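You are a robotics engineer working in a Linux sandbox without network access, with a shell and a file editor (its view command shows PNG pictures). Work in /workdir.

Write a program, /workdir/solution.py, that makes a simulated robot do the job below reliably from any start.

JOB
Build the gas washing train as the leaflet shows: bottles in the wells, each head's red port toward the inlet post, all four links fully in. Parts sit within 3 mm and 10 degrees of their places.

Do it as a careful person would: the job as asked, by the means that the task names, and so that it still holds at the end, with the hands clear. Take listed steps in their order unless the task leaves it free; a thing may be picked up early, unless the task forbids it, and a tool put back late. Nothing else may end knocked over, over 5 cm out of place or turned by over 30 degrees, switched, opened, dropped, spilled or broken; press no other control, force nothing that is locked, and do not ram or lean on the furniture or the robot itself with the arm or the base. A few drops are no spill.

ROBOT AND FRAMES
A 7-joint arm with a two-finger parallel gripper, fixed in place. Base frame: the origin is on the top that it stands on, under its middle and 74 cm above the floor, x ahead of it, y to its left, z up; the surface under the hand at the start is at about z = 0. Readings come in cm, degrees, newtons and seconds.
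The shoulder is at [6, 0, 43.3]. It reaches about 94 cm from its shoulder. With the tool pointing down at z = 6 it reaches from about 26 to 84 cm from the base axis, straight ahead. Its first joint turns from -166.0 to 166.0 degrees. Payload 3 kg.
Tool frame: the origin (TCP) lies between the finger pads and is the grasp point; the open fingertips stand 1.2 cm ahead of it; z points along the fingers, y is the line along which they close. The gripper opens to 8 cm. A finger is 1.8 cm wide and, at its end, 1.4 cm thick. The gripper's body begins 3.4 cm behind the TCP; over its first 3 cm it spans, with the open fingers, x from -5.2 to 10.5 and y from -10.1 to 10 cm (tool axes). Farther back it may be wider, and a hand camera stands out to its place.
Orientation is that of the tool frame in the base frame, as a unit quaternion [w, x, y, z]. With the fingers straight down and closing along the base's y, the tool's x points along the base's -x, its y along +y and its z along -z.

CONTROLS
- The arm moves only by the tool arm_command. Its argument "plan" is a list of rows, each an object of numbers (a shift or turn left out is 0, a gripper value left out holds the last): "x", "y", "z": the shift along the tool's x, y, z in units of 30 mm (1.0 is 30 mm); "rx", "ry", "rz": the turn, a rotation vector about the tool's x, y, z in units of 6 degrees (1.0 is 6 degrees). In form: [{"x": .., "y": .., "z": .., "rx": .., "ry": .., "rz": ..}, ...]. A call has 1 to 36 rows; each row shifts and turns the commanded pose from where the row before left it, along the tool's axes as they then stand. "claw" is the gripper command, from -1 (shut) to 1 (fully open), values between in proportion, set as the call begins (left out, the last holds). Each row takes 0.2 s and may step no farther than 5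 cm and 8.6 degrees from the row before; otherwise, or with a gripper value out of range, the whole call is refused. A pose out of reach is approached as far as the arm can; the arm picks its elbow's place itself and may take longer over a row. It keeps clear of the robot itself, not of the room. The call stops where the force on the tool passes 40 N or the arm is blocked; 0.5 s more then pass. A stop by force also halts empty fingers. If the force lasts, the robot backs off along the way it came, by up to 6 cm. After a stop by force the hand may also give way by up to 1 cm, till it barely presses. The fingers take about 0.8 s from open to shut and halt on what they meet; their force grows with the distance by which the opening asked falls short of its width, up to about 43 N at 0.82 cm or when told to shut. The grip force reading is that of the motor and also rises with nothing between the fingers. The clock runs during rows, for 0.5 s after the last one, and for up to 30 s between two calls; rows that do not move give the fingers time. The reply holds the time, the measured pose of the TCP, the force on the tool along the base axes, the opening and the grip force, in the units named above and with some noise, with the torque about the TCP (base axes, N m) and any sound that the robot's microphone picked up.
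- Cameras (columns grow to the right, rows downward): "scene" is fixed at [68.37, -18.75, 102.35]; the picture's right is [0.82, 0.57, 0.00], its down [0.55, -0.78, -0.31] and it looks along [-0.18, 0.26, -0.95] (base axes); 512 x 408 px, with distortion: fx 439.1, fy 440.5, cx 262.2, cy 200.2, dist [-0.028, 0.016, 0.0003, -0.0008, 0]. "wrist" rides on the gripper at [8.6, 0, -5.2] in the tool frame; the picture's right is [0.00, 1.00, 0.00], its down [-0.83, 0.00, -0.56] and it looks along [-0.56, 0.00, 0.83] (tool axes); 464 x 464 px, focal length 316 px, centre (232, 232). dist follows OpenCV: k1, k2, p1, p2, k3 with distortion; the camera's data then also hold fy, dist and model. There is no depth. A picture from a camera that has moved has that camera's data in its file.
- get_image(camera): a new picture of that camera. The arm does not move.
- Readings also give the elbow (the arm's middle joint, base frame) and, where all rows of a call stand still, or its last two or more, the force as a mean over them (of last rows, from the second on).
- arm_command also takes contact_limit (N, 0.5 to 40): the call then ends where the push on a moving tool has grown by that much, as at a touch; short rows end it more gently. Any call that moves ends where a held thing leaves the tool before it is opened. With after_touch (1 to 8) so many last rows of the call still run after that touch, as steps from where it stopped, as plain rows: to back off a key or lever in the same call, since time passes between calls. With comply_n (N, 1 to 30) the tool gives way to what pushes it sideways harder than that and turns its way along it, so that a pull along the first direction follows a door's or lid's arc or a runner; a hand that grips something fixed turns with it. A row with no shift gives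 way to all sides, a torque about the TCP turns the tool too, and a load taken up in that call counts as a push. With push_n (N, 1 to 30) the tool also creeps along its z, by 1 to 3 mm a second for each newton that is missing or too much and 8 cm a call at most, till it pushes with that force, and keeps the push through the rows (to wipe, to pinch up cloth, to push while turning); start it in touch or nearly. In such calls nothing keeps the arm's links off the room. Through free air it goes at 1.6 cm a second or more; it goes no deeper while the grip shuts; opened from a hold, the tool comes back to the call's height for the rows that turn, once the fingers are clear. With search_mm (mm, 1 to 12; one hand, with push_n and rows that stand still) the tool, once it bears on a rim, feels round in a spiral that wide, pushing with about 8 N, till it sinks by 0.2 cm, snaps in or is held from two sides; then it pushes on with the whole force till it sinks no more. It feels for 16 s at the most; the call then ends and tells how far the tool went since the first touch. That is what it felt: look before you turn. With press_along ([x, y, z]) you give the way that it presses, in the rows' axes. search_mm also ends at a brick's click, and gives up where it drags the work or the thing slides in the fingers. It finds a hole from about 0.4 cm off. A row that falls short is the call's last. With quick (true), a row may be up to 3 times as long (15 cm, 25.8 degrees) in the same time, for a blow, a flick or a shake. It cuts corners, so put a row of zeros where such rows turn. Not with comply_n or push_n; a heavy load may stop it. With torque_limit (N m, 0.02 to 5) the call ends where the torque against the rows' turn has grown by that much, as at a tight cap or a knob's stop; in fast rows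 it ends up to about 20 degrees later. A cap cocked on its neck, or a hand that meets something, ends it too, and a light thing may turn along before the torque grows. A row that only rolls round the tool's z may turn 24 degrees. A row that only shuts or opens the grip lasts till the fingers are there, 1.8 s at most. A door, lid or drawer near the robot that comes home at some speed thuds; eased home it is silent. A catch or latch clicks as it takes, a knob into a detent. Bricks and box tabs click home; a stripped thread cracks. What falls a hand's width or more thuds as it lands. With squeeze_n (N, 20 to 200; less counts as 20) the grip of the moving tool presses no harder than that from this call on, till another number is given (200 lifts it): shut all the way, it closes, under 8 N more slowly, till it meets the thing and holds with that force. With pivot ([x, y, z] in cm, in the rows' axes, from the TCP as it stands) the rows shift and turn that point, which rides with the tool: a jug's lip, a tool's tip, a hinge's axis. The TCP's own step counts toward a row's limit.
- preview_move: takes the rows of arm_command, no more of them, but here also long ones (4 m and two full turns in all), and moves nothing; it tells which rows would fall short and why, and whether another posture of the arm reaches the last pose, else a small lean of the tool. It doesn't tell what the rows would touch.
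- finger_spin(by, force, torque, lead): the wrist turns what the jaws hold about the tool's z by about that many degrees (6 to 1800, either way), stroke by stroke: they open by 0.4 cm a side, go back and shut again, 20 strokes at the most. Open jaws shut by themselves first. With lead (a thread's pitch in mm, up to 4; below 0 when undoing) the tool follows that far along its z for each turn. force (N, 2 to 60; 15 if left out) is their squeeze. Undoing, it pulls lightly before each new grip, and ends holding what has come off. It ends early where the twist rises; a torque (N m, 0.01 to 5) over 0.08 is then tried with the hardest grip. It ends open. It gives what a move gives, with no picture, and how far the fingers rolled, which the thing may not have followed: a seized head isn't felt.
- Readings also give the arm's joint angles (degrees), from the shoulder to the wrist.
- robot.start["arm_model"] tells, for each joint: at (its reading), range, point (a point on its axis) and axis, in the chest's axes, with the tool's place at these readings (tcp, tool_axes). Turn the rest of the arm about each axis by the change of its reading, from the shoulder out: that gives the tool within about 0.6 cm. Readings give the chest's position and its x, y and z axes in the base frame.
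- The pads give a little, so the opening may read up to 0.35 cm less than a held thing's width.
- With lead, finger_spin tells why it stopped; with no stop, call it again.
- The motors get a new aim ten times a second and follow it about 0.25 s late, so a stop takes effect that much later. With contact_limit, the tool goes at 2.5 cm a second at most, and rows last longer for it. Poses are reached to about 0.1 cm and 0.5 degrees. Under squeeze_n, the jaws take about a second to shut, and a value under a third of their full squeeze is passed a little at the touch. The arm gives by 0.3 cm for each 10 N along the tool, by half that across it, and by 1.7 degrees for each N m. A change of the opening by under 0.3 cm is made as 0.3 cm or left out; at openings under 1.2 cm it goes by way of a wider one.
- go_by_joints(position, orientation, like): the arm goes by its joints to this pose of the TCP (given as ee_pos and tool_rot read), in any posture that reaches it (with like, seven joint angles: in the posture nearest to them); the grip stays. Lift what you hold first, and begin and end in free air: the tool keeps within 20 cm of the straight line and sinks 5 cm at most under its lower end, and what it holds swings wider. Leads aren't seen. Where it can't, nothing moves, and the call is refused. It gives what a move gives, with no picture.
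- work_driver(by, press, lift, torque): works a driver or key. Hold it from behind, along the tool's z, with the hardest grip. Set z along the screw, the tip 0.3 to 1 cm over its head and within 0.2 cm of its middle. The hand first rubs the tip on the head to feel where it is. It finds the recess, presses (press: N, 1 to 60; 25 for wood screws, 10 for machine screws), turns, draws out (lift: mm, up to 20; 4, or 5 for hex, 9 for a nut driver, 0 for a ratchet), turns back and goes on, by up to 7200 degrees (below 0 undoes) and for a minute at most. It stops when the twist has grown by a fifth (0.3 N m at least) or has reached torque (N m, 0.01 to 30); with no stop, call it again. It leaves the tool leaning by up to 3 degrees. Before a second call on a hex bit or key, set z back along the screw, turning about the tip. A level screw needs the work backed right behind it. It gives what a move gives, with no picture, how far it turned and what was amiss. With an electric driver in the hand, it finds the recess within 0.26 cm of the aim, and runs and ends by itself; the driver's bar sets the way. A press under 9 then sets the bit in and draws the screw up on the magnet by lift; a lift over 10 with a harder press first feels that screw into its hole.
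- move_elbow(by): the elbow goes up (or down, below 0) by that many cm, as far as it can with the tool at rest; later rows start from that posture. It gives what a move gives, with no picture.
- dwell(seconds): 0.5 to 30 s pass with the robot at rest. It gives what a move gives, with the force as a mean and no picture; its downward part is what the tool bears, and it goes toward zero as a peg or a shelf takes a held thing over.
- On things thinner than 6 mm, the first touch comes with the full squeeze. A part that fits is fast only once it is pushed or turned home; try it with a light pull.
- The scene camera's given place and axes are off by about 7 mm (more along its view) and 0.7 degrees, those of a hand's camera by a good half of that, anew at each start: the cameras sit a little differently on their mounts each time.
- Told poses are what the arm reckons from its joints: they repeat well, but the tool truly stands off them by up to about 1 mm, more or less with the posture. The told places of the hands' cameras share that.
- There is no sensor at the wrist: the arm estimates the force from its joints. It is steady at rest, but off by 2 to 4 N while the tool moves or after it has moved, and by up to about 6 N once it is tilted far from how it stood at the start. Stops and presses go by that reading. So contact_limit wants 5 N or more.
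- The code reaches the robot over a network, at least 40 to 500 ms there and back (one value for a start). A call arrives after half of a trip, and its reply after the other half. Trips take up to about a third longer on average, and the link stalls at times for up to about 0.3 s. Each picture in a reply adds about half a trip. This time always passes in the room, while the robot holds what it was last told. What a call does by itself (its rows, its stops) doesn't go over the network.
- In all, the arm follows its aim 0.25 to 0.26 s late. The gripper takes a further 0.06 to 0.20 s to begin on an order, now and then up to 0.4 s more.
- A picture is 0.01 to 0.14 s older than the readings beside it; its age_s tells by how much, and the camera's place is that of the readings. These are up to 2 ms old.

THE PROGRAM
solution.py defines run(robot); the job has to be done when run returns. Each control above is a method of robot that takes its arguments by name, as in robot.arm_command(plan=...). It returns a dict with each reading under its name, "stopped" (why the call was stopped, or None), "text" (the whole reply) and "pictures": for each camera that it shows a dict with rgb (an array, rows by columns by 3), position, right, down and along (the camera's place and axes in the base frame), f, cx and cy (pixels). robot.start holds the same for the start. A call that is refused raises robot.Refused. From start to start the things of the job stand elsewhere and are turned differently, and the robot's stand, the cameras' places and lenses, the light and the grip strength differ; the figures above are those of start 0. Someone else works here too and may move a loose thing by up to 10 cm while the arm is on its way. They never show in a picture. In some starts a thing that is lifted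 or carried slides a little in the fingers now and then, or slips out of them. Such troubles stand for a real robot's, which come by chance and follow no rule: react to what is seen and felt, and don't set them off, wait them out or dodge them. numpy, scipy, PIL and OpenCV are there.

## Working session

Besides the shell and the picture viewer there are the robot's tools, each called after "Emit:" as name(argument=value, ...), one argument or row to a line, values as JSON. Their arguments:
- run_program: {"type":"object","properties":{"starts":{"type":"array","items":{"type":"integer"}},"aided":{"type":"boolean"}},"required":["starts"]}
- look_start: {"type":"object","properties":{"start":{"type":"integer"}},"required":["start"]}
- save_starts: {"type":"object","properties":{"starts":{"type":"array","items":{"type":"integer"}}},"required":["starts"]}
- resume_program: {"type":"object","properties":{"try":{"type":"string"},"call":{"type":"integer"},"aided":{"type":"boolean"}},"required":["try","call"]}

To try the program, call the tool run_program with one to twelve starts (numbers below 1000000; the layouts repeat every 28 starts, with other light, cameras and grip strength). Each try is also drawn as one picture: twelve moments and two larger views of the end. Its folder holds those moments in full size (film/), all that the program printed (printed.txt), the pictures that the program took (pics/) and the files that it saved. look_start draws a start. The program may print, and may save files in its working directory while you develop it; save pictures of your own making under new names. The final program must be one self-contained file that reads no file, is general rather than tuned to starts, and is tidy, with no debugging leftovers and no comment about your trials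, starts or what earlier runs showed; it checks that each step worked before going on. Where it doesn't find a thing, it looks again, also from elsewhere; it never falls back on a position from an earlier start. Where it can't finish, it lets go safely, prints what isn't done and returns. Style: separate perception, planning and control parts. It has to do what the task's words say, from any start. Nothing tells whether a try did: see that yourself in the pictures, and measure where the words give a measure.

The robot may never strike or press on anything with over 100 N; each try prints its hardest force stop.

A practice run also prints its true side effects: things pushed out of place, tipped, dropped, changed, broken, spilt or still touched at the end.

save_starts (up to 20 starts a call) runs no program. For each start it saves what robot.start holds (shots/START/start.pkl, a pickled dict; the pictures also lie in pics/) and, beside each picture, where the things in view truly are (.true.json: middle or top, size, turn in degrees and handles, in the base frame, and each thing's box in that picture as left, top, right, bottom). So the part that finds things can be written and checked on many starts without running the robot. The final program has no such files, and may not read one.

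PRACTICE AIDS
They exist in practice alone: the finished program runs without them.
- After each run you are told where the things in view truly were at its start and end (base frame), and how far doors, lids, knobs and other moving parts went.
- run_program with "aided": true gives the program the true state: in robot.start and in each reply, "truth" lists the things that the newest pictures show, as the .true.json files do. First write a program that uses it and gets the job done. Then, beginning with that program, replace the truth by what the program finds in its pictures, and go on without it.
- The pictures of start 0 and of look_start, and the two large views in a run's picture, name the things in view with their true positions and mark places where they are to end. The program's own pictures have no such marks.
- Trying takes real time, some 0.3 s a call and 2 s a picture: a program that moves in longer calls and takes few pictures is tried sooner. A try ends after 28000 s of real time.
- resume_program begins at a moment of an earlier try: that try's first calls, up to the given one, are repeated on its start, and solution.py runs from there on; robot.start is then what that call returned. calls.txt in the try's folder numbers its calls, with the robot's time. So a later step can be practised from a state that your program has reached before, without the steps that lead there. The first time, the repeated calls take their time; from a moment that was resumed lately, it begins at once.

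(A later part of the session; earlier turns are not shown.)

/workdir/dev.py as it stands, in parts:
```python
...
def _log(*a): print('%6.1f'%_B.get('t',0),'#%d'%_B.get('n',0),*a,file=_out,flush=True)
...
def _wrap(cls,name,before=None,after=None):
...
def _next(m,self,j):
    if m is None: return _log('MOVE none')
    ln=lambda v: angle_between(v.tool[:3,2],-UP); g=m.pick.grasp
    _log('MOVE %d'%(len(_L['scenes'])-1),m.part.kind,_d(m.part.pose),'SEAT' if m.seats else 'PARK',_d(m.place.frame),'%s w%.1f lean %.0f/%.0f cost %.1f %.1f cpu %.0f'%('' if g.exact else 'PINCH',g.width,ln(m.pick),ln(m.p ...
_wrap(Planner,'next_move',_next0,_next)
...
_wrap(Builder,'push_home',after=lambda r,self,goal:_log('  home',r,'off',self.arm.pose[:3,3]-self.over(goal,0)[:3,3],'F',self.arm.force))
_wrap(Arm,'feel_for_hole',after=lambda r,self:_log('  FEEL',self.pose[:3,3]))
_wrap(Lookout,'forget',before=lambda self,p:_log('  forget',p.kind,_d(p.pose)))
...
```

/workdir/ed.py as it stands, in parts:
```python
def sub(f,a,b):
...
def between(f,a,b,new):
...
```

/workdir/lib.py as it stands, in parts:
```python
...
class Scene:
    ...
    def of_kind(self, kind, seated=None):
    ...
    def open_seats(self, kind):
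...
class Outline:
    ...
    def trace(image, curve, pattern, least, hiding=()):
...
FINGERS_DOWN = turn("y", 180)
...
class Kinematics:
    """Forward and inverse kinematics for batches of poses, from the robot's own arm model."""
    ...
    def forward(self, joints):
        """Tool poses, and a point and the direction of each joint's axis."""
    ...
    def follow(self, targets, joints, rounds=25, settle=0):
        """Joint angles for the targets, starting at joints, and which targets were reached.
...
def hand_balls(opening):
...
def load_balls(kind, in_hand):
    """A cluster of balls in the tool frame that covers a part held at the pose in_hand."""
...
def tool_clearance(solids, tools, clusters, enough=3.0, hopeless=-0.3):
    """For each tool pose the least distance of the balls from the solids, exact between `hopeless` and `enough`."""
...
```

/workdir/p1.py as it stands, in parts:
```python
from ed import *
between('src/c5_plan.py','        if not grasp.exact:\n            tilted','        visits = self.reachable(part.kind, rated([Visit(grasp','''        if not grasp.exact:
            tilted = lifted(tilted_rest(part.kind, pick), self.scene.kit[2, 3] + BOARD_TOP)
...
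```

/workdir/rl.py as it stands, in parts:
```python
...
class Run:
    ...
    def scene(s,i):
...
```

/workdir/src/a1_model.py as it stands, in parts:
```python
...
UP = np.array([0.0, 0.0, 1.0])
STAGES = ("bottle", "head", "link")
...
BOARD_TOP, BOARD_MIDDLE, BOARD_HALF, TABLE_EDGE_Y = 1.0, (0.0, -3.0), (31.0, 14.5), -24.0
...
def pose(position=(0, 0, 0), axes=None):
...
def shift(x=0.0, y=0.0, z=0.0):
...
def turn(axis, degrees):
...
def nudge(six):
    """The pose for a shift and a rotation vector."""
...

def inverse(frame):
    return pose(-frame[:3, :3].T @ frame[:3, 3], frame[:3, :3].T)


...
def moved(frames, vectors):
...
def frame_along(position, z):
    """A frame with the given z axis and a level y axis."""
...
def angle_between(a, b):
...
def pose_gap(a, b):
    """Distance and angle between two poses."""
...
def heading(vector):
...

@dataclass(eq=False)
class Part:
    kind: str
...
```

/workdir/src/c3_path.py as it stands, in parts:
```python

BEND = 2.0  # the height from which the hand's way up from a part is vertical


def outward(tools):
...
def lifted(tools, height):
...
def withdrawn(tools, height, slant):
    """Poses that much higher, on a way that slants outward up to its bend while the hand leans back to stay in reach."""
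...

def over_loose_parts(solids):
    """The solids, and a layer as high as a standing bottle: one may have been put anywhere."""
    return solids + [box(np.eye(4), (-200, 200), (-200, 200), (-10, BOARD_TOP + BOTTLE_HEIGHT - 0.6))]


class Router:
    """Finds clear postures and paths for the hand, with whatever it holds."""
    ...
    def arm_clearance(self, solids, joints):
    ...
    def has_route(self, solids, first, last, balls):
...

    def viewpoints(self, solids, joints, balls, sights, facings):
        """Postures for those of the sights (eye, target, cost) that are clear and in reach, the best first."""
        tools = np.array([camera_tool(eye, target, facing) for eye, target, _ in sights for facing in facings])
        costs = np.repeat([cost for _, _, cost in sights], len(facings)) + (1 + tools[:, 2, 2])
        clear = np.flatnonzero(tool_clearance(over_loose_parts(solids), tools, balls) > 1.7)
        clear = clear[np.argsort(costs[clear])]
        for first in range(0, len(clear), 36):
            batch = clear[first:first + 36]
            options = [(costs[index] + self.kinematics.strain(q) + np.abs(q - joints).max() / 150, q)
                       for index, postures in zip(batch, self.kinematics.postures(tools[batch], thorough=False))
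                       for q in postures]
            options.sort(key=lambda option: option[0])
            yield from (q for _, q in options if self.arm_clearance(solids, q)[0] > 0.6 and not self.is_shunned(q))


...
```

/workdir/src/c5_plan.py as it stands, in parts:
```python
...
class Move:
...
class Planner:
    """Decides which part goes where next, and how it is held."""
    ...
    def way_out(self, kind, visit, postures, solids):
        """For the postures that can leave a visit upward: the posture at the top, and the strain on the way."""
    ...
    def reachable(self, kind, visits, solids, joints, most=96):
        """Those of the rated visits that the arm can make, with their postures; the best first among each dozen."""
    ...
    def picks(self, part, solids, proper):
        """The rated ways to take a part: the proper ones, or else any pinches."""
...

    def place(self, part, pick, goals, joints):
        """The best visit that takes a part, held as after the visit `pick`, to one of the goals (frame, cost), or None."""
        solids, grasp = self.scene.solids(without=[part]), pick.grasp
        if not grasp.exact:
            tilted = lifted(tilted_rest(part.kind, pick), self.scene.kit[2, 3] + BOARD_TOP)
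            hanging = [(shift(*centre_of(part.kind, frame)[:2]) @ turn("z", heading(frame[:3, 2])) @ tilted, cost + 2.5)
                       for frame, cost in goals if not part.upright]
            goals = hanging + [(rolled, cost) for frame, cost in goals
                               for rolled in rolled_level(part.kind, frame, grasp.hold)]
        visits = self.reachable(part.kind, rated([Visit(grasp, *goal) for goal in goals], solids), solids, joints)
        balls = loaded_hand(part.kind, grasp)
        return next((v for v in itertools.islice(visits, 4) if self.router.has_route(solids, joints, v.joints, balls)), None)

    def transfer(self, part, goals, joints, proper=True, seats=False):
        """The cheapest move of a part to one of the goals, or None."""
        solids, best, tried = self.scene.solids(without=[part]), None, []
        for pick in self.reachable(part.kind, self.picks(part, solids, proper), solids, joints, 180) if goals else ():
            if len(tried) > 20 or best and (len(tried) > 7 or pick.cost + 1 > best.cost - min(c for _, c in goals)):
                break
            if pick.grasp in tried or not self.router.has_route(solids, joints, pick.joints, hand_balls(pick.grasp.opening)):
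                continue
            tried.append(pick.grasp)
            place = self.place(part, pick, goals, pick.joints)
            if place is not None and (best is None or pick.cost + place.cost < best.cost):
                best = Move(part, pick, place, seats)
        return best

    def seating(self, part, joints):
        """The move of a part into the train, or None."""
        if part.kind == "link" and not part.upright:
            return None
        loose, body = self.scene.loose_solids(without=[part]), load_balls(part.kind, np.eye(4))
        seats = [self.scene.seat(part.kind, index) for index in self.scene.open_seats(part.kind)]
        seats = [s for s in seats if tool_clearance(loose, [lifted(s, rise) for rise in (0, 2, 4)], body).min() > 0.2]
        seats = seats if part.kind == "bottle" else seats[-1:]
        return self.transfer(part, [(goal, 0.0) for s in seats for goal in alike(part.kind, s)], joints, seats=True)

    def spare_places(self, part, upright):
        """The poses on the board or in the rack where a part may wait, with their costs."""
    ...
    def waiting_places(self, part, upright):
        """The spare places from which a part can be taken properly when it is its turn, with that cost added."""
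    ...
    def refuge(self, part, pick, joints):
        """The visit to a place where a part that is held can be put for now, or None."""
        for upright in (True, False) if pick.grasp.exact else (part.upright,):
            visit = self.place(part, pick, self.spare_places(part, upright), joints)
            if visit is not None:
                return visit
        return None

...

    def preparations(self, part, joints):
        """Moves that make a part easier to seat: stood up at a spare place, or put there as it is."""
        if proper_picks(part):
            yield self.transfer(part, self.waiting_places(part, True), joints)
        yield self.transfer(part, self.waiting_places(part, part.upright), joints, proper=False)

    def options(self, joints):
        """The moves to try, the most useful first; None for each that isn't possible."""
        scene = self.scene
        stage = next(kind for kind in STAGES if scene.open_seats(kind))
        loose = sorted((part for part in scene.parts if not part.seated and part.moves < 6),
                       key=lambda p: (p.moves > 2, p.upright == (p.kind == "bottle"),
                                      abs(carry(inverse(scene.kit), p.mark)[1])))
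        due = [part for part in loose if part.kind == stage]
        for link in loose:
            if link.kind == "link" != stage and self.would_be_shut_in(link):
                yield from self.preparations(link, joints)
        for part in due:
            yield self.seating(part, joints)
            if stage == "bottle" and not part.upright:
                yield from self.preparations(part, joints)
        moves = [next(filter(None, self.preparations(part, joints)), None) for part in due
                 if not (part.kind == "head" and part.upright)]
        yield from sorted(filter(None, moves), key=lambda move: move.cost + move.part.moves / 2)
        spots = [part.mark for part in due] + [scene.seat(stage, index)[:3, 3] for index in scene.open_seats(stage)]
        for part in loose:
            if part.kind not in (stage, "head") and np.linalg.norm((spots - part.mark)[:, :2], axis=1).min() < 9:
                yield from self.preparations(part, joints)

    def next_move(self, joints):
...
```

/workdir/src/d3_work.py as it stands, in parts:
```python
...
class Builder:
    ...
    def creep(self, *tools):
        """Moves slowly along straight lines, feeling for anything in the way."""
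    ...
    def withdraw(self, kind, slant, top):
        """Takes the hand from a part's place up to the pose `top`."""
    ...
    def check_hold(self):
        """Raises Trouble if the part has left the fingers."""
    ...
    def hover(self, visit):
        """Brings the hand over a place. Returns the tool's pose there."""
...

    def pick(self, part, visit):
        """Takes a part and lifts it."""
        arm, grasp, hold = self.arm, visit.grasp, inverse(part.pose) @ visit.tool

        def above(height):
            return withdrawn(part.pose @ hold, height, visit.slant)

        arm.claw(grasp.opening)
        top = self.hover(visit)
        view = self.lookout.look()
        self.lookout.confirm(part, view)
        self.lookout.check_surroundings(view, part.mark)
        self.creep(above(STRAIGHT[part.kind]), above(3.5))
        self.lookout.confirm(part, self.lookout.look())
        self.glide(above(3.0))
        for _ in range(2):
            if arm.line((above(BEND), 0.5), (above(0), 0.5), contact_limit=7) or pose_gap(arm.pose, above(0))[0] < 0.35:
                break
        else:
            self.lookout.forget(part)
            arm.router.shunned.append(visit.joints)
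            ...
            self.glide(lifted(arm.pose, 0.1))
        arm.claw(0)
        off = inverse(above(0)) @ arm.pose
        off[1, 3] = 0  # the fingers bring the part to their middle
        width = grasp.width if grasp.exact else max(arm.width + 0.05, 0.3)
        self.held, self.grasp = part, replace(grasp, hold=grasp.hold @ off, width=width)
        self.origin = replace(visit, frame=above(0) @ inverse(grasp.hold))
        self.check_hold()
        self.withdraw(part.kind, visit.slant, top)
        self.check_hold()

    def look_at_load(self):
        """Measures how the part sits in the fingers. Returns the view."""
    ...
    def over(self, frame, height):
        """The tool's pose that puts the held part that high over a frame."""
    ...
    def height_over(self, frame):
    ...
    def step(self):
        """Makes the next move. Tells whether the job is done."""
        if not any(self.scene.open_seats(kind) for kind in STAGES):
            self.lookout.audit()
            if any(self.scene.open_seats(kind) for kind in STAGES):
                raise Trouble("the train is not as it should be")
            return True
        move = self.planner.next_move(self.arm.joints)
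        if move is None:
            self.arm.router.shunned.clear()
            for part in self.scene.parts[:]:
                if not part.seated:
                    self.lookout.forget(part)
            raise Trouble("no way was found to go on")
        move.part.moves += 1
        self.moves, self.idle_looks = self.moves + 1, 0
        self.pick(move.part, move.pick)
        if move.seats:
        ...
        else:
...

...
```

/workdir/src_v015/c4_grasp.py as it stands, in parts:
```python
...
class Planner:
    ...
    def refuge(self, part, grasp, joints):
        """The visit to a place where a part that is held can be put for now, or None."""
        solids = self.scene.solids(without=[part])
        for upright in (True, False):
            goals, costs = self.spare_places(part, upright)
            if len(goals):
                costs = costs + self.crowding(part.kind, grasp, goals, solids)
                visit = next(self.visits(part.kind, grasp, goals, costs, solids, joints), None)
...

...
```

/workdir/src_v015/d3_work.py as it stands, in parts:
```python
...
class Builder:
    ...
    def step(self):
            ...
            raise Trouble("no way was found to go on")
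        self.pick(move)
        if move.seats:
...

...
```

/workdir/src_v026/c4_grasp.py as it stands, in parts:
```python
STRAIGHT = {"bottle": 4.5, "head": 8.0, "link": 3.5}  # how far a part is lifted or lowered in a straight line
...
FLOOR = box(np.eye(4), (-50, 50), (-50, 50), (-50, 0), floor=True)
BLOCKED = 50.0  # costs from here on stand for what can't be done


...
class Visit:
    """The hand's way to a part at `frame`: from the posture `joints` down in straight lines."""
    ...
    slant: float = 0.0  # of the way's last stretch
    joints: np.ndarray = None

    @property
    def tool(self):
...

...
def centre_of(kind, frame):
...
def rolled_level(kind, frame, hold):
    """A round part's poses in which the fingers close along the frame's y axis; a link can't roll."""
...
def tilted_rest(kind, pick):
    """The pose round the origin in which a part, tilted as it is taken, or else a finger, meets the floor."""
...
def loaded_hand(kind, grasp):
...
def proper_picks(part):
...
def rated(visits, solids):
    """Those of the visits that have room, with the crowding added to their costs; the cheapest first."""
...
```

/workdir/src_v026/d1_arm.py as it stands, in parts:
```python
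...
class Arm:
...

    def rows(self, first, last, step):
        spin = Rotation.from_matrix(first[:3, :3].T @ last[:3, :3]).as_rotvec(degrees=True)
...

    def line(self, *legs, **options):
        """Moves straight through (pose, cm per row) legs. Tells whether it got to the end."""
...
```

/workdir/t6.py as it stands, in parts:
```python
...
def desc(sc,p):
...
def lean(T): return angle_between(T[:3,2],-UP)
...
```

```bash
cd /workdir; cat t55.py; OMP_NUM_THREADS=1 python3 t55.py 2>&1 | tail -30; cat t6.py | head -30; ls scenes
```

```text
import glob,re,numpy as np,collections
C=collections.defaultdict(lambda:[0,0,0]); S=collections.defaultdict(lambda:[0,0,0]); sl=[]; nrun=[0,0]
for f in sorted(glob.glob('runs/02[01678]_*/dev.txt')):
    L=open(f).read().split('\n'); rows=[]
    for l in L:
        m=re.search(r'MOVE \d+ (\w+) \(([^)]*)\) (SEAT|PARK) \([^)]*\) *(PINCH)? *w([\d.]+)',l)
        if m:
            t=float(m.group(2).split()[3][1:]); rows.append([(m.group(1),'up' if t<20 else 'lying',m.group(4) or 'exact',m.group(5)),0,0])
        elif rows and 'not in the fingers' in l: rows[-1][2]=1
        elif rows and 'held v' in l and 'NONE' not in l:
            d=np.array(re.search(r' d \[([^\]]*)\]',l).group(1).split(),float)
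            if np.linalg.norm(d)>0.22: rows[-1][1]+=1; sl.append((rows[-1][0],d.tolist()))
    slippery=sum(r[1]+r[2] for r in rows)>=2; nrun[slippery]+=1
    for k,a,b in rows:
        for D in (C,)+((S,) if slippery else ()): D[k][0]+=1; D[k][1]+=a; D[k][2]+=b
print(nrun)
for k in sorted(C): print(k,'n/slides/outs',C[k],'in slippery runs',S[k])
print([s for s in sl if s[0][1]=='lying']); print(np.round(np.percentile([np.linalg.norm(s[1]) for s in sl],[5,25,50,75,95,100]),2))
[47, 13]
('bottle', 'lying', 'PINCH', '3.2') n/slides/outs [46, 0, 2] in slippery runs [13, 0, 1]
('bottle', 'lying', 'exact', '3.2') n/slides/outs [35, 1, 0] in slippery runs [10, 1, 0]
('bottle', 'up', 'exact', '3.2') n/slides/outs [228, 1, 12] in slippery runs [55, 1, 10]
('head', 'up', 'exact', '3.4') n/slides/outs [243, 8, 3] in slippery runs [54, 5, 2]
('link', 'lying', 'PINCH', '0.6') n/slides/outs [11, 0, 1] in slippery runs [2, 0, 0]
('link', 'lying', 'PINCH', '1.8') n/slides/outs [33, 0, 3] in slippery runs [14, 0, 3]
('link', 'lying', 'PINCH', '4.4') n/slides/outs [16, 0, 2] in slippery runs [2, 0, 1]
('link', 'lying', 'exact', '4.4') n/slides/outs [64, 0, 8] in slippery runs [17, 0, 7]
('link', 'up', 'PINCH', '0.6') n/slides/outs [3, 0, 0] in slippery runs [0, 0, 0]
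('link', 'up', 'PINCH', '1.3') n/slides/outs [8, 0, 1] in slippery runs [1, 0, 1]
('link', 'up', 'PINCH', '4.4') n/slides/outs [13, 0, 0] in slippery runs [3, 0, 0]
('link', 'up', 'exact', '1.3') n/slides/outs [288, 2, 5] in slippery runs [68, 2, 4]
[(('bottle', 'lying', 'exact', '3.2'), [-0.41, 0.07, 0.22])]
[0.3  0.34 0.46 0.52 1.32 2.07]
from truth import *
import sys,time,os
TW=float(os.environ.get("TW",0))
def desc(sc,p):
    q=inverse(sc.kit)@p
    return f"({q[0,3]:.1f},{q[1,3]:.1f},{q[2,3]:.1f})"
def lean(T): return angle_between(T[:3,2],-UP)
def sim(s,sc,verbose=True):
    sc.suspects=[]; K=Kinematics(start(s)); R=Router(K); P=Planner(R,sc); q=np.array(start(s)['joint angles'],float)
    n=0; t00=time.time()
    while any(sc.open_seats(k) for k in STAGES) and n<30:
        t0=time.time(); m=P.next_move(q)
        if m is None: pickle.dump((sc,q),open(f'scenes/stuck{s}.pkl','wb')); print(s,'STUCK',[(p.kind,desc(sc,p.pose),round(p.tilt)) for p in sc.parts if not p.seated],flush=True); return False
        g=m.pick.grasp; sol=sc.solids(without=[m.part]); hb=hand_balls(g.opening)
        r1=next(R.routes(sc.solids(),q,m.pick.joints,hb),None); r2=next(R.routes(sol,m.pick.joints,m.place.joints,hb+load_balls(m.part.kind,inverse(g.hold))),None)
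        if (verbose and (not m.seats or not m.part.upright or m.cost>5.5)) or r1 is None or r2 is None:
            print(s,n,m.part.kind,desc(sc,m.part.pose),'t%.0f'%m.part.tilt,'->','SEAT' if m.seats else desc(sc,m.place.frame),'' if g.exact else 'PINCH o%.1f s%.2f a%.0f'%(g.opening,m.pick.slant,pose_gap(m.pick.frame,m.part.pose)[1]),'w%.1f'%g.width,
              'lean %.0f/%.0f'%(lean(m.pick.tool),lean(m.place.tool)),'c %.1f %.1f'%(m.pick.cost,m.place.cost),'r',r1 and len(r1),r2 and len(r2),'%.0fs'%(time.time()-t0),flush=True)
        p=m.part; p.pose=m.place.frame; p.moves+=1; p.seated=m.seats; p.level=True; q=m.place.joints; n+=1
        if p.kind=='bottle' and not p.upright: p.pose=frame_along(p.pose[:3,3],p.pose[:3,2])
    print(s,'done',n,'moves %.0fs'%(time.time()-t00),flush=True); return True
if __name__=='__main__':
    for s in map(int,sys.argv[1:]): sim(s,pickle.load(open(f'scenes/{s}.pkl','rb')))
0.pkl
1.pkl
10.pkl
11.pkl
12.pkl
13.pkl
14.pkl
15.pkl
16.pkl
17.pkl
18.pkl
19.pkl
2.pkl
20.pkl
21.pkl
23.pkl
24.pkl
5.pkl
6.pkl
7.pkl
8.pkl
9.pkl
stuck1.pkl
stuck13.pkl
stuck17.pkl
stuck20.pkl
stuck23.pkl
stuck24.pkl
stuck7.pkl
stuck9.pkl
```

```bash
cd /workdir; grep -h "stop:" runs/*/dev.txt | sed -E 's/^.*stop: //; s/ F \[.*//' | sed -E 's/[0-9.]+/N/g' | sort | uniq -c | sort -rn | head -20; cat ed.py; cat build.py; cp -r src src_v028
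```

```text
    613 stopped in row N: the force on the tool changed by as much as was aske
    418 stopped in row N: the force on the tool changed by as much as was asked; the commanded pos
    124 stopped in row N: the force on the tool changed by as much as was ask
     86 stopped in row N: the force on the tool changed by as much as was asked; the commanded po
     19 stopped in row N: the held thing left the tool; the commanded pose is 
     11 stopped in row N: the held thing left the tool; the commanded pose is now the measured one
     10 stopped in row N: it sank and bears again, or is held from two sides; 
      9 stopped in row N: it sank and bears again, or is held from two sides; the commanded pose i
      8 the held thing left the tool; the commanded pose is now the measured o
      6 stopped in row N: the force on the tool passed its limit at N N (the readings are from af
      5 stopped in row N: the arm was blocked (forearm on something outside); the commanded pose i
      3 the held thing left the tool; the commanded pose is now the measured one
      1 the force on the tool passed its limit at N N (the readings are from after the stop); the
      1 the arm was blocked; the commanded pose is now the measured one
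def sub(f,a,b):
    f='/workdir/'+f; s=open(f).read(); assert s.count(a)==1,(f,a,s.count(a)); open(f,'w').write(s.replace(a,b))
def between(f,a,b,new):
    f='/workdir/'+f; s=open(f).read(); i=s.index(a); j=s.index(b,i+1) if b else len(s); open(f,'w').write(s[:i]+new+s[j:])
import glob,sys
files=sorted(glob.glob('/workdir/src/*.py'))
src=''.join(open(f).read() for f in files)
open('/workdir/lib.py','w').write(src)
extra=''.join('\n'+open(f).read() for f in sys.argv[1:])
open('/workdir/solution.py','w').write(src.rstrip('\n')+'\n'+extra)
```

```bash
cd /workdir; cat > e70.py <<'EOF'
from ed import *
sub('src/c3_path.py','''def over_loose_parts(solids):''','''def plumb(tool):
    """The tool's pose, turned about the TCP until the fingers point straight down."""
    return shift(*tool[:3, 3]) @ turn("z", heading(tool[:3, 1]) - 90) @ FINGERS_DOWN


def stepped(stops, length, angle):
    """The poses along straight lines through the stops, at most that length and angle apart."""
    poses = [stops[0]]
    for first, last in zip(stops, stops[1:]):
        way, spin = last[:3, 3] - first[:3, 3], spin_of(inverse(first) @ last)
        count = max(1, int(np.ceil(max(np.linalg.norm(way) / length, np.linalg.norm(spin) / angle))))
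        poses += [moved(first @ nudge(np.r_[0, 0, 0, spin * i / count]), way * i / count) for i in range(1, count + 1)]
    return poses


def over_loose_parts(solids):''')
sub('src/a1_model.py','''def inverse(frame):''','''def spin_of(frame):
    """A pose's rotation vector."""
    return Rotation.from_matrix(frame[:3, :3]).as_rotvec(degrees=True)


def inverse(frame):''')
between('src/d1_arm.py','    def rows(self, first, last, step):','    def line(self','''    def rows(self, first, last, length):
        poses = stepped([first, last], length, 6)
        steps = [inverse(before) @ after for before, after in zip(poses, poses[1:])]
        return [dict(zip(("x", "y", "z", "rx", "ry", "rz"), np.r_[step[:3, 3] / 3, spin_of(step) / 6].tolist()))
                for step in steps]

''')
sub('src/c3_path.py','''    def viewpoints(self''','''    def trace(self, solids, joints, ways):
        """For ways of straight lines from a posture: the postures at their ends, and their strain; BLOCKED if too much."""
        start = self.kinematics.forward(joints)[0][0]
        paths = [stepped([start, *way], 3, 10) for way in ways]
        joints, strain = np.tile(joints, (len(ways), 1)), np.zeros(len(ways))
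        for step in range(1, max(map(len, paths))):
            before, targets = joints, np.array([path[min(step, len(path) - 1)] for path in paths])
            joints, good = self.kinematics.follow(targets, before, 8)
            good &= (np.abs(joints - before).max(1) < 22) & (self.arm_clearance(solids, joints) > 1.0)
            strain = np.maximum(strain, np.where(good, self.kinematics.strain(joints), BLOCKED))
        return joints, strain

    def viewpoints(self''')
sub('src/c4_grasp.py','''BLOCKED = 50.0  # costs from here on stand for what can't be done
''','')
sub('src/c3_path.py','''BEND = 2.0  # the height from which the hand's way up from a part is vertical
''','''BEND = 2.0  # the height from which the hand's way up from a part is vertical
BLOCKED = 50.0  # costs from here on stand for what can't be done
''')
sub('src/c4_grasp.py','''    joints: np.ndarray = None
''','''    joints: np.ndarray = None
    low_way: list = None  # the tool's poses, if it comes close over the board from where it took the part
''')
sub('src/c4_grasp.py','''@dataclass
class Handle:''','''def low_ways(kind, pick, place, solids):
    """The clear ways from one visit to another that keep the part low, with their heights."""
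    balls = hand_balls(pick.grasp.width) + load_balls(kind, inverse(pick.grasp.hold))
    margin, found = (0.5 if pick.grasp.exact else 0.9), {}
    for height in (1.5, 3, 4.5, 6.5):
        first, last = withdrawn(pick.tool, height, pick.slant), lifted(place.tool, height)
        across = pose(last[:3, 3], first[:3, :3])
        shapes = [[first, last], [first, plumb(first), plumb(last), last], [first, across, plumb(across), plumb(last), last]]
        for index, stops in enumerate(shapes):
            if index not in found and tool_clearance(solids, stepped(stops, 1, 5), balls, 1.0, margin).min() > margin:
                found[index] = [withdrawn(pick.tool, min(height, BEND), pick.slant), *stops], height
    return list(found.values())


@dataclass
class Handle:''')
between('src/c5_plan.py','    def place(self, part, pick, goals, joints):','    def seating(self','''    def placings(self, part, pick, goals, solids):
        """The rated visits that take a part, held as after the visit `pick`, to the goals (frame, cost)."""
        if not pick.grasp.exact:
            tilted = lifted(tilted_rest(part.kind, pick), self.scene.kit[2, 3] + BOARD_TOP)
            hanging = [(shift(*centre_of(part.kind, frame)[:2]) @ turn("z", heading(frame[:3, 2])) @ tilted, cost + 2.5)
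                       for frame, cost in goals if not part.upright]
            goals = hanging + [(rolled, cost) for frame, cost in goals
                               for rolled in rolled_level(part.kind, frame, pick.grasp.hold)]
        return rated([Visit(pick.grasp, *goal) for goal in goals], solids)

    def place(self, kind, visits, solids, joints):
        """The best of the rated visits that the loaded arm can swing to, or None."""
        return next((visit for visit in itertools.islice(self.reachable(kind, visits, solids, joints), 4)
                     if self.router.has_route(solids, joints, visit.joints, loaded_hand(kind, visit.grasp))), None)

    def low_place(self, kind, visits, solids, pick):
        """The best of the rated visits that the arm can get to from a pick on a low way, or None."""
        def length(visit):
            distance, angle = pose_gap(plumb(pick.tool), plumb(visit.tool))
            return distance / 15 + angle / 150

        visits = sorted((replace(visit, cost=visit.cost + length(visit)) for visit in visits), key=lambda v: v.cost)
        for first in range(0, min(len(visits), 36), 12):
            batch = [replace(visit, low_way=way, cost=visit.cost + height / 4)
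                     for visit in visits[first:first + 12] for way, height in low_ways(kind, pick, visit, solids)]
            ends = self.router.trace(solids, pick.joints, [[*v.low_way, v.tool] for v in batch]) if batch else ()
            found = [replace(visit, joints=top, cost=visit.cost + max(strain, more))
                     for visit, end, strain in zip(batch, *ends) if strain < BLOCKED
                     for top, more in self.way_out(kind, visit, [end], solids)]
            if found:
                return min(found, key=lambda visit: visit.cost)
        return None

    def transfer(self, part, goals, joints, proper=True, seats=False, low=False):
        """The cheapest move of a part to one of the goals, or None."""
        solids, best, tried = self.scene.solids(without=[part]), None, []
        for pick in self.reachable(part.kind, self.picks(part, solids, proper), solids, joints, 180) if goals else ():
            if len(tried) > 20 or best and (len(tried) > 7 or pick.cost + 1 > best.cost - min(c for _, c in goals)):
                break
            if pick.grasp in tried or not self.router.has_route(solids, joints, pick.joints, hand_balls(pick.grasp.opening)):
                continue
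            tried.append(pick.grasp)
            visits = self.placings(part, pick, goals, solids)
            place = self.low_place(part.kind, visits, solids, pick) if low else self.place(part.kind, visits, solids, pick.joints)
            if place is not None and (best is None or pick.cost + place.cost < best.cost):
                best = Move(part, pick, place, seats)
        return best

''')
sub('src/c5_plan.py','''        for upright in (True, False) if pick.grasp.exact else (part.upright,):
            visit = self.place(part, pick, self.spare_places(part, upright), joints)
''','''        solids = self.scene.solids(without=[part])
        for upright in (True, False) if pick.grasp.exact else (part.upright,):
            visits = self.placings(part, pick, self.spare_places(part, upright), solids)
            visit = self.place(part.kind, visits, solids, joints)
''')
between('src/c5_plan.py','    def preparations(self','    def options(self','''    def preparations(self, part, joints):
        """Moves that make a part easier to seat: stood up at a spare place, or put there as it is.

        A lying link can only be held by the fingertips, so it is kept low if there is a way.
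        """
        for low in (True, False) if part.kind == "link" and part.moves < 4 else (False,):
            if proper_picks(part):
                yield self.transfer(part, self.waiting_places(part, True), joints, low=low)
            yield self.transfer(part, self.waiting_places(part, part.upright), joints, proper=False, low=low)

''')
EOF
python3 e70.py; python3 build.py dev.py
cat > t56.py <<'EOF'
from t6 import *
def sim(s,sc):
    sc.suspects=[]; K=Kinematics(start(s)); R=Router(K); P=Planner(R,sc); q=np.array(start(s)['joint angles'],float)
    n=0; t00=time.time()
    while any(sc.open_seats(k) for k in STAGES) and n<30:
        t0=time.time(); m=P.next_move(q)
        if m is None: print(s,'STUCK'); return
        g=m.pick.grasp; kind=m.part.kind; w=m.place.low_way
        if not m.seats: print(s,n,kind,desc(sc,m.part.pose),'t%.0f'%m.part.tilt,'->',desc(sc,m.place.frame),'t%.0f'%angle_between(m.place.frame[:3,2],UP),'' if g.exact else 'PINCH','c %.1f %.1f'%(m.pick.cost,m.place.cost),'lean %.0f/%.0f'%(lean(m.pick.tool),lean(m.place.tool)),'HIGH' if w is None else 'low%d h%.1f yaw %.0f'%(len(w),w[-1][2,3]-m.place.tool[2,3],pose_gap(plumb(w[0]),plumb(w[-1]))[1]),'%.0fs'%(time.time()-t0),flush=True)
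        p=m.part; p.pose=m.place.frame; p.moves+=1; p.seated=m.seats; p.level=True; q=m.place.joints; n+=1
        if p.kind=='bottle' and not p.upright: p.pose=frame_along(p.pose[:3,3],p.pose[:3,2])
    print(s,'done',n,'moves %.0fs'%(time.time()-t00),flush=True)
for s in map(int,sys.argv[1:]): sim(s,pickle.load(open(f'scenes/{s}.pkl','rb')))
EOF
export OMP_NUM_THREADS=1; (timeout 560 python3 t56.py 0 5 8 9 10 2 > o1.txt 2>&1 &) ; timeout 560 python3 t56.py 11 14 15 20 7 23 > o2.txt 2>&1; cat o1.txt o2.txt
```

```text
0 0 link (17.6,-7.4,1.0) t0 -> (12.0,9.0,1.0) t0 PINCH c 2.5 4.8 lean 25/25 low5 h6.5 yaw 73 63s
0 12 link (-6.0,10.3,1.6) t100 -> (-27.5,8.3,1.6) t90 PINCH c 4.8 5.0 lean 12/22 low6 h3.0 yaw 157 31s
0 13 link (-27.5,8.3,1.6) t90 -> (-24.5,6.0,1.0) t0  c 1.5 3.7 lean 50/40 low3 h3.0 yaw 150 16s
0 done 15 moves 248s
5 1 bottle (-31.9,-19.5,1.8) t91 -> (-27.5,10.3,2.6) t90 PINCH c 2.4 3.6 lean 20/21 HIGH 30s
5 2 bottle (-27.5,10.3,2.6) t90 -> (-27.5,9.0,1.0) t0  c 2.2 2.7 lean 32/58 HIGH 40s
5 12 link (-9.3,-7.9,1.0) t0 -> (-21.5,-3.0,1.0) t0 PINCH c 1.5 3.3 lean 36/36 low3 h3.0 yaw 9 67s
11 0 bottle (0.3,11.4,1.5) t69 -> (-21.5,1.7,2.6) t90 PINCH c 1.1 1.3 lean 8/13 HIGH 6s
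11 2 bottle (-9.5,11.5,1.5) t77 -> (-21.5,1.7,2.6) t90 PINCH c 1.0 1.1 lean 9/4 HIGH 5s
11 13 link (-2.5,-19.9,1.6) t90 -> (-25.7,-5.5,1.6) t90 PINCH c 1.6 6.5 lean 3/3 low6 h3.0 yaw 153 27s
11 14 link (-25.7,-5.5,1.6) t90 -> (-21.5,-3.0,1.0) t0  c 0.8 4.2 lean 50/40 low3 h3.0 yaw 150 18s
11 done 16 moves 79s
14 0 link (4.2,-7.6,1.0) t0 -> (-6.0,-7.5,1.0) t0  c 0.3 5.7 lean 0/0 low5 h4.5 yaw 90 29s
14 12 link (11.6,11.6,1.0) t92 -> (-22.7,-5.5,1.6) t90 PINCH c 2.9 3.8 lean 13/5 HIGH 149s
14 13 link (-22.7,-5.5,1.6) t90 -> (-18.0,-14.5,1.0) t0  c 1.1 9.2 lean 50/40 low3 h3.0 yaw 120 9s
14 done 15 moves 306s
15 0 link (2.3,-7.0,1.0) t0 -> (-18.0,6.0,1.0) t0  c 0.8 0.8 lean 0/0 HIGH 122s
15 1 link (-6.4,-9.4,1.0) t0 -> (-21.5,-3.0,1.0) t0  c 1.4 4.9 lean 15/15 low3 h6.5 yaw 0 25s
```

```bash
cd /workdir; pkill -f t56.py; cat > e71.py <<'EOF'
from ed import *
between('src/c4_grasp.py','def low_ways(kind','@dataclass\nclass Handle:','''def low_ways(pick, place, height):
    """Ways from one visit to another at that height: direct, or with the hand plumb while it turns round."""
    first, last = withdrawn(pick.tool, height, pick.slant), lifted(place.tool, height)
    start, across = withdrawn(pick.tool, min(height, BEND), pick.slant), pose(last[:3, 3], first[:3, :3])
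    return [[start, first, *middle, last]
            for middle in ([], [plumb(first), plumb(last)], [across, plumb(across), plumb(last)])]


''')
between('src/c5_plan.py','    def low_place(self','    def transfer(self','''    def low_place(self, kind, visits, solids, pick):
        """The best of the rated visits that the arm can get to from a pick on a low way, or None."""
        def length(visit):
            distance, angle = pose_gap(plumb(pick.tool), plumb(visit.tool))
            return distance / 15 + angle / 150

        def is_clear(way):
            return all(tool_clearance(solids, tools, balls, 1.0, margin).min() > margin
                       for tools in (stepped(way[1:], 6, 30), stepped(way[1:], 1, 5)))

        balls, margin = hand_balls(pick.grasp.width) + load_balls(kind, inverse(pick.grasp.hold)), 0.6
        visits = sorted((replace(visit, cost=visit.cost + length(visit)) for visit in visits), key=lambda v: v.cost)[:48]
        best = None
        for height in (1.7, 3, 4.5, 6.5):
            batch = [replace(visit, low_way=way, cost=visit.cost + height / 3)
                     for visit in visits for way in low_ways(pick, visit, height)]
            batch = [visit for visit in batch if best is None or visit.cost + 0.5 < best.cost]
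            ends = self.router.trace(solids, pick.joints, [[*v.low_way, v.tool] for v in batch]) if batch else ()
            for visit, end, strain in sorted(zip(batch, *ends), key=lambda option: option[0].cost + option[2]):
                if visit.cost + strain > (best.cost if best else BLOCKED):
                    break
                for top, _ in self.way_out(kind, visit, [end], solids) if is_clear(visit.low_way) else ():
                    best = replace(visit, joints=top, cost=visit.cost + strain)
        return best

''')
sub('src/c5_plan.py','''if part.kind == "link" and part.moves < 4 else (False,):''','''if part.kind == "link" and not part.upright and part.moves < 4 else (False,):''')
EOF
python3 e71.py; python3 build.py dev.py
export OMP_NUM_THREADS=1; (timeout 570 python3 t56.py 0 5 8 9 10 2 > o1.txt 2>&1 &) ; timeout 570 python3 t56.py 11 14 15 20 7 23 > o2.txt 2>&1; cat o1.txt o2.txt
```

```text
0 0 link (17.6,-7.4,1.0) t0 -> (12.0,9.0,1.0) t0 PINCH c 2.5 1.8 lean 25/25 HIGH 41s
0 12 link (-6.0,10.3,1.6) t100 -> (-19.2,6.0,1.6) t90 PINCH c 3.4 4.0 lean 4/8 low3 h3.0 yaw 59 24s
0 13 link (-19.2,6.0,1.6) t90 -> (-24.5,6.0,1.0) t0  c 2.4 4.9 lean 36/54 low3 h3.0 yaw 180 32s
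0 done 15 moves 232s
5 1 bottle (-31.9,-19.5,1.8) t91 -> (-27.5,10.3,2.6) t90 PINCH c 2.4 3.6 lean 20/21 HIGH 30s
5 2 bottle (-27.5,10.3,2.6) t90 -> (-27.5,9.0,1.0) t0  c 2.2 2.7 lean 32/58 HIGH 43s
5 12 link (-9.3,-7.9,1.0) t0 -> (-18.0,9.0,1.0) t0 PINCH c 1.2 0.6 lean 8/8 HIGH 71s
5 14 link (2.8,11.6,1.6) t90 -> (-27.5,8.3,1.6) t90 PINCH c 2.7 5.5 lean 4/2 low5 h1.7 yaw 40 53s
11 0 bottle (0.3,11.4,1.5) t69 -> (-21.5,1.7,2.6) t90 PINCH c 1.1 1.3 lean 8/13 HIGH 6s
11 2 bottle (-9.5,11.5,1.5) t77 -> (-21.5,1.7,2.6) t90 PINCH c 1.0 1.1 lean 9/4 HIGH 5s
11 13 link (-2.5,-19.9,1.6) t90 -> (-25.7,-5.5,1.6) t90 PINCH c 1.6 6.8 lean 3/3 low6 h3.0 yaw 153 24s
11 14 link (-25.7,-5.5,1.6) t90 -> (-21.5,-3.0,1.0) t0  c 0.8 4.0 lean 50/40 low3 h3.0 yaw 150 13s
11 done 16 moves 69s
14 0 link (4.2,-7.6,1.0) t0 -> (-18.0,9.0,1.0) t0  c 0.3 1.4 lean 0/0 HIGH 16s
14 12 link (11.6,11.6,1.0) t92 -> (-22.7,-5.5,1.6) t90 PINCH c 2.9 3.8 lean 13/5 HIGH 116s
14 13 link (-22.7,-5.5,1.6) t90 -> (-18.0,-14.5,1.0) t0  c 1.1 8.6 lean 50/40 low3 h3.0 yaw 120 11s
14 done 15 moves 263s
15 0 link (2.3,-7.0,1.0) t0 -> (-18.0,6.0,1.0) t0  c 0.8 0.8 lean 0/0 HIGH 18s
15 1 link (-6.4,-9.4,1.0) t0 -> (-27.5,9.0,1.0) t0  c 1.4 1.2 lean 15/15 HIGH 17s
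15 12 link (-25.1,-17.0,1.0) t92 -> (-21.5,-0.7,1.6) t90 PINCH c 2.7 3.8 lean 8/12 low3 h1.7 yaw 21 56s
```

```bash
cd /workdir; ps aux --sort=-%cpu | head -5; grep -h "END cpu" runs/028*/dev.txt | tr '\n' ' '; grep -h "MOVE" runs/028*/dev.txt | awk '{print $NF}' | sort -n | tail -12 | tr '\n' ' '
```

```text
USER       PID %CPU %MEM    VSZ   RSS TTY      STAT START   TIME COMMAND
root      2578  0.4  0.0      0     0 ?        I    08:43   2:38 [kdamond.0]
root         1  0.4  0.3  67980 14720 ?        S<Ll 07:10   2:43 /process_api --firecracker-init --addr 0.0.0.0:2024 --max-ws-buffer-size 32768 --block-local-connections --log-vsock-port 5002 --control-vsock-port 5001 --listen-vsock-port 2024 --tcp-readiness-only --auth-required
root     10629  0.0  0.0      0     0 ?        I    16:48   0:01 [kworker/1:0-cgroup_pidlist_destroy]
1003.8 #545 END cpu 307  625.2 #399 END cpu 103  846.7 #403 END cpu 331  704.3 #370 END cpu 77  612.2 #410 END cpu 71  641.3 #416 END cpu 92  504.7 #294 END cpu 32  606.8 #335 END cpu 169  933.0 #538 END cpu 214  605.9 #396 END cpu 192  555.7 #368 END cpu 64  850.0 #412 END cpu 198 24 25 26 27 30 30 33 39 41 43 43 57 
```

```bash
cd /workdir; cat > e72.py <<'EOF'
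from ed import *
sub('src/c5_plan.py','''            place = self.low_place(part.kind, visits, solids, pick) if low else self.place(part.kind, visits, solids, pick.joints)
            if place is not None and (best is None or pick.cost + place.cost < best.cost):
                best = Move(part, pick, place, seats)
''','''            places = [self.place(part.kind, visits, solids, pick.joints)]
            if part.kind == "link" and not part.upright:  # held by the fingertips, it is best kept low
                places = [places[0] and replace(places[0], cost=places[0].cost + FALL_COST),
                          self.low_place(part.kind, visits, solids, pick)]
            for place in filter(None, places):
                if best is None or pick.cost + place.cost < best.cost:
                    best = Move(part, pick, place, seats)
''')
sub('src/c5_plan.py','seats=False, low=False):','seats=False):')
sub('src/c5_plan.py','''

@dataclass
class Move:''','''
FALL_COST = 5.0


@dataclass
class Move:''')
between('src/c5_plan.py','    def preparations(self','    def options(self','''    def preparations(self, part, joints):
        """Moves that make a part easier to seat: stood up at a spare place, or put there as it is."""
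        if proper_picks(part):
            yield self.transfer(part, self.waiting_places(part, True), joints)
        yield self.transfer(part, self.waiting_places(part, part.upright), joints, proper=False)

''')
EOF
python3 e72.py; python3 build.py dev.py
cat > t57.py <<'EOF'
# state just before the link stage: cache
from t6 import *
def sim(s,sc):
    sc.suspects=[]; K=Kinematics(start(s)); R=Router(K); P=Planner(R,sc); q=np.array(start(s)['joint angles'],float)
    n=0; k=0
    while any(sc.open_seats(k) for k in STAGES) and n<30:
        t0=time.time(); m=P.next_move(q)
        if m is None: print(s,'STUCK'); return
        g=m.pick.grasp; kind=m.part.kind; w=m.place.low_way
        if kind=='link' and not m.part.upright:
            pickle.dump((sc,q,sc.parts.index(m.part)),open(f'scenes/ly_{s}_{k}.pkl','wb')); k+=1
            print(s,n,kind,desc(sc,m.part.pose),'t%.0f'%m.part.tilt,'->',desc(sc,m.place.frame),'t%.0f'%angle_between(m.place.frame[:3,2],UP),'' if g.exact else 'PINCH','c %.1f %.1f'%(m.pick.cost,m.place.cost),'lean %.0f/%.0f'%(lean(m.pick.tool),lean(m.place.tool)),'HIGH' if w is None else 'low%d h%.1f yaw %.0f'%(len(w),w[-1][2,3]-m.place.tool[2,3],pose_gap(plumb(w[0]),plumb(w[-1]))[1]),'%.0fs'%(time.time()-t0),flush=True)
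        p=m.part; p.pose=m.place.frame; p.moves+=1; p.seated=m.seats; p.level=True; q=m.place.joints; n+=1
        if p.kind=='bottle' and not p.upright: p.pose=frame_along(p.pose[:3,3],p.pose[:3,2])
        if all(p.upright for p in sc.of_kind('link')): break
for s in map(int,sys.argv[1:]): sim(s,pickle.load(open(f'scenes/{s}.pkl','rb')))
EOF
export OMP_NUM_THREADS=1; (python3 t57.py 14 0 5 8 9 10 2 13 > o1.txt 2>&1 &) ; python3 t57.py 11 15 20 7 23 24 17 1 > o2.txt 2>&1; cat o1.txt o2.txt
```

```text
Still running in the background as job /tmp/bash_jobs.1000/39b5376bdf2e (pid 11654).
```

```bash
cd /workdir; cat > e73.py <<'EOF'
from ed import *
sub('src/c4_grasp.py','''    start, across = withdrawn(pick.tool, min(height, BEND), pick.slant), pose(last[:3, 3], first[:3, :3])
    return [[start, first, *middle, last]
            for middle in ([], [plumb(first), plumb(last)], [across, plumb(across), plumb(last)])]
''','''    across = pose(last[:3, 3], first[:3, :3])
    return [[first, *middle, last] for middle in ([], [plumb(first), plumb(last)], [across, plumb(across), plumb(last)])]
''')
sub('src/c5_plan.py','(stepped(way[1:], 6, 30), stepped(way[1:], 1, 5))','(stepped(way, 6, 30), stepped(way, 1, 5))')
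sub('src/d3_work.py','''    def pick(self, part, visit):
        """Takes a part and lifts it."""
        arm, grasp, hold = self.arm, visit.grasp, inverse(part.pose) @ visit.tool
''','''    def carry_low(self, visit):
        """Takes the held part over a place on the visit's low way. Returns the tool's pose high over it."""
        for tool in visit.low_way:
            self.creep(tool)
            self.check_hold()
        return self.arm.kinematics.forward(visit.joints)[0][0]

    def pick(self, move):
        """Takes a part and lifts it."""
        arm, part, visit = self.arm, move.part, move.pick
        grasp, hold = visit.grasp, inverse(part.pose) @ visit.tool
''')
sub('src/d3_work.py','''        self.withdraw(part.kind, visit.slant, top)
        self.check_hold()
''','''        if move.place.low_way:
            self.creep(withdrawn(arm.aim, 1.5, visit.slant))
        else:
            self.withdraw(part.kind, visit.slant, top)
        self.check_hold()
''')
sub('src/d3_work.py','''        top = self.hover(visit)
        for height in (STRAIGHT[kind], STRAIGHT[kind] - 1.5):
            self.look_at_load()
            if not self.arm.line((self.over(frame, height), 0.5), contact_limit=8):
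''','''        top = self.carry_low(visit) if visit.low_way else self.hover(visit)
        for height in (STRAIGHT[kind], STRAIGHT[kind] - 1.5):
            self.look_at_load()
            if not self.arm.line((self.over(frame, min(height, self.height_over(frame))), 0.5), contact_limit=8):
''')
sub('src/d3_work.py','self.pick(move.part, move.pick)','self.pick(move)')
sub('dev.py',"""m.pick.cost,m.place.cost,_tm.process_time()-_B['c']))""","""m.pick.cost,m.place.cost,_tm.process_time()-_B['c']),'LOW%d h%.1f yaw %.0f'%(len(m.place.low_way),m.place.low_way[-1][2,3]-m.place.tool[2,3],pose_gap(plumb(m.pick.tool),plumb(m.place.tool))[1]) if m.place.low_way else '')""")
sub('dev.py',"""_wrap(Arm,'feel_for_hole'""","""_wrap(Builder,'carry_low',after=lambda r,self,v:_log('  low done; gap %.2f %.1f'%pose_gap(self.arm.pose,v.low_way[-1]),'F',self.arm.force,'q',self.arm.joints.round(),'top',v.joints.round()))
_wrap(Arm,'feel_for_hole'""")
EOF
python3 e73.py; sleep 420; cat o1.txt o2.txt
```

```text
14 12 link (11.6,11.6,1.0) t92 -> (-22.7,-5.5,1.6) t90 PINCH c 2.9 9.5 lean 13/28 HIGH 45s
14 13 link (-22.7,-5.5,1.6) t90 -> (-18.0,6.0,1.0) t0  c 2.1 7.7 lean 52/38 HIGH 13s
0 12 link (-6.0,10.3,1.6) t100 -> (-19.2,6.0,1.6) t90 PINCH c 3.4 4.0 lean 4/8 low3 h3.0 yaw 59 24s
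0 13 link (-19.2,6.0,1.6) t90 -> (-24.5,6.0,1.0) t0  c 2.4 4.9 lean 36/54 low3 h3.0 yaw 180 29s
5 14 link (2.8,11.6,1.6) t90 -> (-27.5,8.3,1.6) t90 PINCH c 2.7 5.5 lean 4/2 low5 h1.7 yaw 40 41s
5 15 link (-27.5,8.3,1.6) t90 -> (-24.5,6.0,1.0) t0  c 2.5 2.8 lean 32/58 low6 h1.7 yaw 0 19s
8 12 link (12.6,-16.5,0.9) t91 -> (-21.5,-5.2,1.6) t90 PINCH c 3.2 6.7 lean 13/4 low6 h3.0 yaw 45 22s
8 13 link (-21.5,-5.2,1.6) t90 -> (-21.5,-3.0,1.0) t0  c 1.4 4.0 lean 50/40 low3 h3.0 yaw 150 12s
9 10 link (-21.6,-16.4,1.3) t83 -> (-21.5,-0.7,1.6) t90 PINCH c 2.0 4.1 lean 1/3 low5 h1.7 yaw 82 42s
9 11 link (-21.5,-0.7,1.6) t90 -> (-24.5,6.0,1.0) t0  c 1.3 5.8 lean 50/40 low3 h6.5 yaw 150 46s
9 13 link (-4.1,-17.6,0.7) t84 -> (-27.5,-5.3,1.6) t90 PINCH c 2.6 5.3 lean 9/32 low3 h3.0 yaw 110 27s
9 14 link (-27.5,-5.3,1.6) t90 -> (-27.5,9.0,1.0) t0  c 1.0 2.7 lean 50/40 low3 h1.7 yaw 30 5s
11 13 link (-2.5,-19.9,1.6) t90 -> (-25.7,-5.5,1.6) t90 PINCH c 1.6 6.8 lean 3/3 low6 h3.0 yaw 153 25s
11 14 link (-25.7,-5.5,1.6) t90 -> (-21.5,-3.0,1.0) t0  c 0.8 4.0 lean 50/40 low3 h3.0 yaw 150 15s
15 12 link (-25.1,-17.0,1.0) t92 -> (-21.5,-0.7,1.6) t90 PINCH c 2.7 3.8 lean 8/12 low3 h1.7 yaw 21 56s
15 13 link (-21.5,-0.7,1.6) t90 -> (-24.5,6.0,1.0) t0  c 1.1 5.8 lean 50/40 low3 h6.5 yaw 150 54s
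15 15 link (2.3,9.9,1.6) t90 -> (-22.5,4.8,1.6) t90 PINCH c 2.4 5.6 lean 2/2 low6 h1.7 yaw 151 42s
15 16 link (-22.5,4.8,1.6) t90 -> (-27.5,9.0,1.0) t0  c 1.3 2.1 lean 50/40 low6 h1.7 yaw 30 5s
20 11 link (-15.8,-16.4,1.5) t102 -> (-21.5,-5.2,1.6) t90 PINCH c 2.0 4.2 lean 13/1 low5 h1.7 yaw 6 48s
20 12 link (-21.5,-5.2,1.6) t90 -> (-21.5,-3.0,1.0) t0  c 1.1 4.1 lean 50/40 low3 h3.0 yaw 150 43s
20 14 link (15.2,-17.8,1.6) t90 -> (-27.5,-5.3,1.6) t90 PINCH c 3.7 7.0 lean 10/10 low5 h4.5 yaw 77 28s
20 15 link (-27.5,-5.3,1.6) t90 -> (-27.5,9.0,1.0) t0  c 0.9 2.9 lean 50/40 low3 h1.7 yaw 30 10s
7 12 link (-12.1,-16.8,1.1) t96 -> (-18.0,-5.2,1.6) t90 PINCH c 1.5 4.9 lean 5/1 low5 h3.0 yaw 10 16s
7 13 link (-18.0,-5.2,1.6) t90 -> (-21.5,-3.0,1.0) t0  c 0.9 4.1 lean 50/40 low3 h3.0 yaw 150 14s
23 14 link (18.6,14.5,0.8) t76 -> (-20.4,-1.0,1.6) t90 PINCH c 5.0 8.7 lean 16/4 HIGH 59s
23 15 link (-20.4,-1.0,1.6) t90 -> (-21.5,2.0,1.0) t0  c 2.6 4.9 lean 29/61 low3 h4.5 yaw 180 19s
24 12 link (13.4,11.3,0.7) t87 -> (-27.5,-5.3,1.6) t90 PINCH c 4.3 7.7 lean 4/2 HIGH 44s
24 13 link (-27.5,-5.3,1.6) t90 -> (-21.5,9.0,1.0) t0  c 0.9 4.2 lean 50/40 low3 h3.0 yaw 150 19s
```

```bash
cd /workdir; python3 build.py dev.py; python3 -c "import solution"; rm -f dev.txt
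```

```text
(no output)
```

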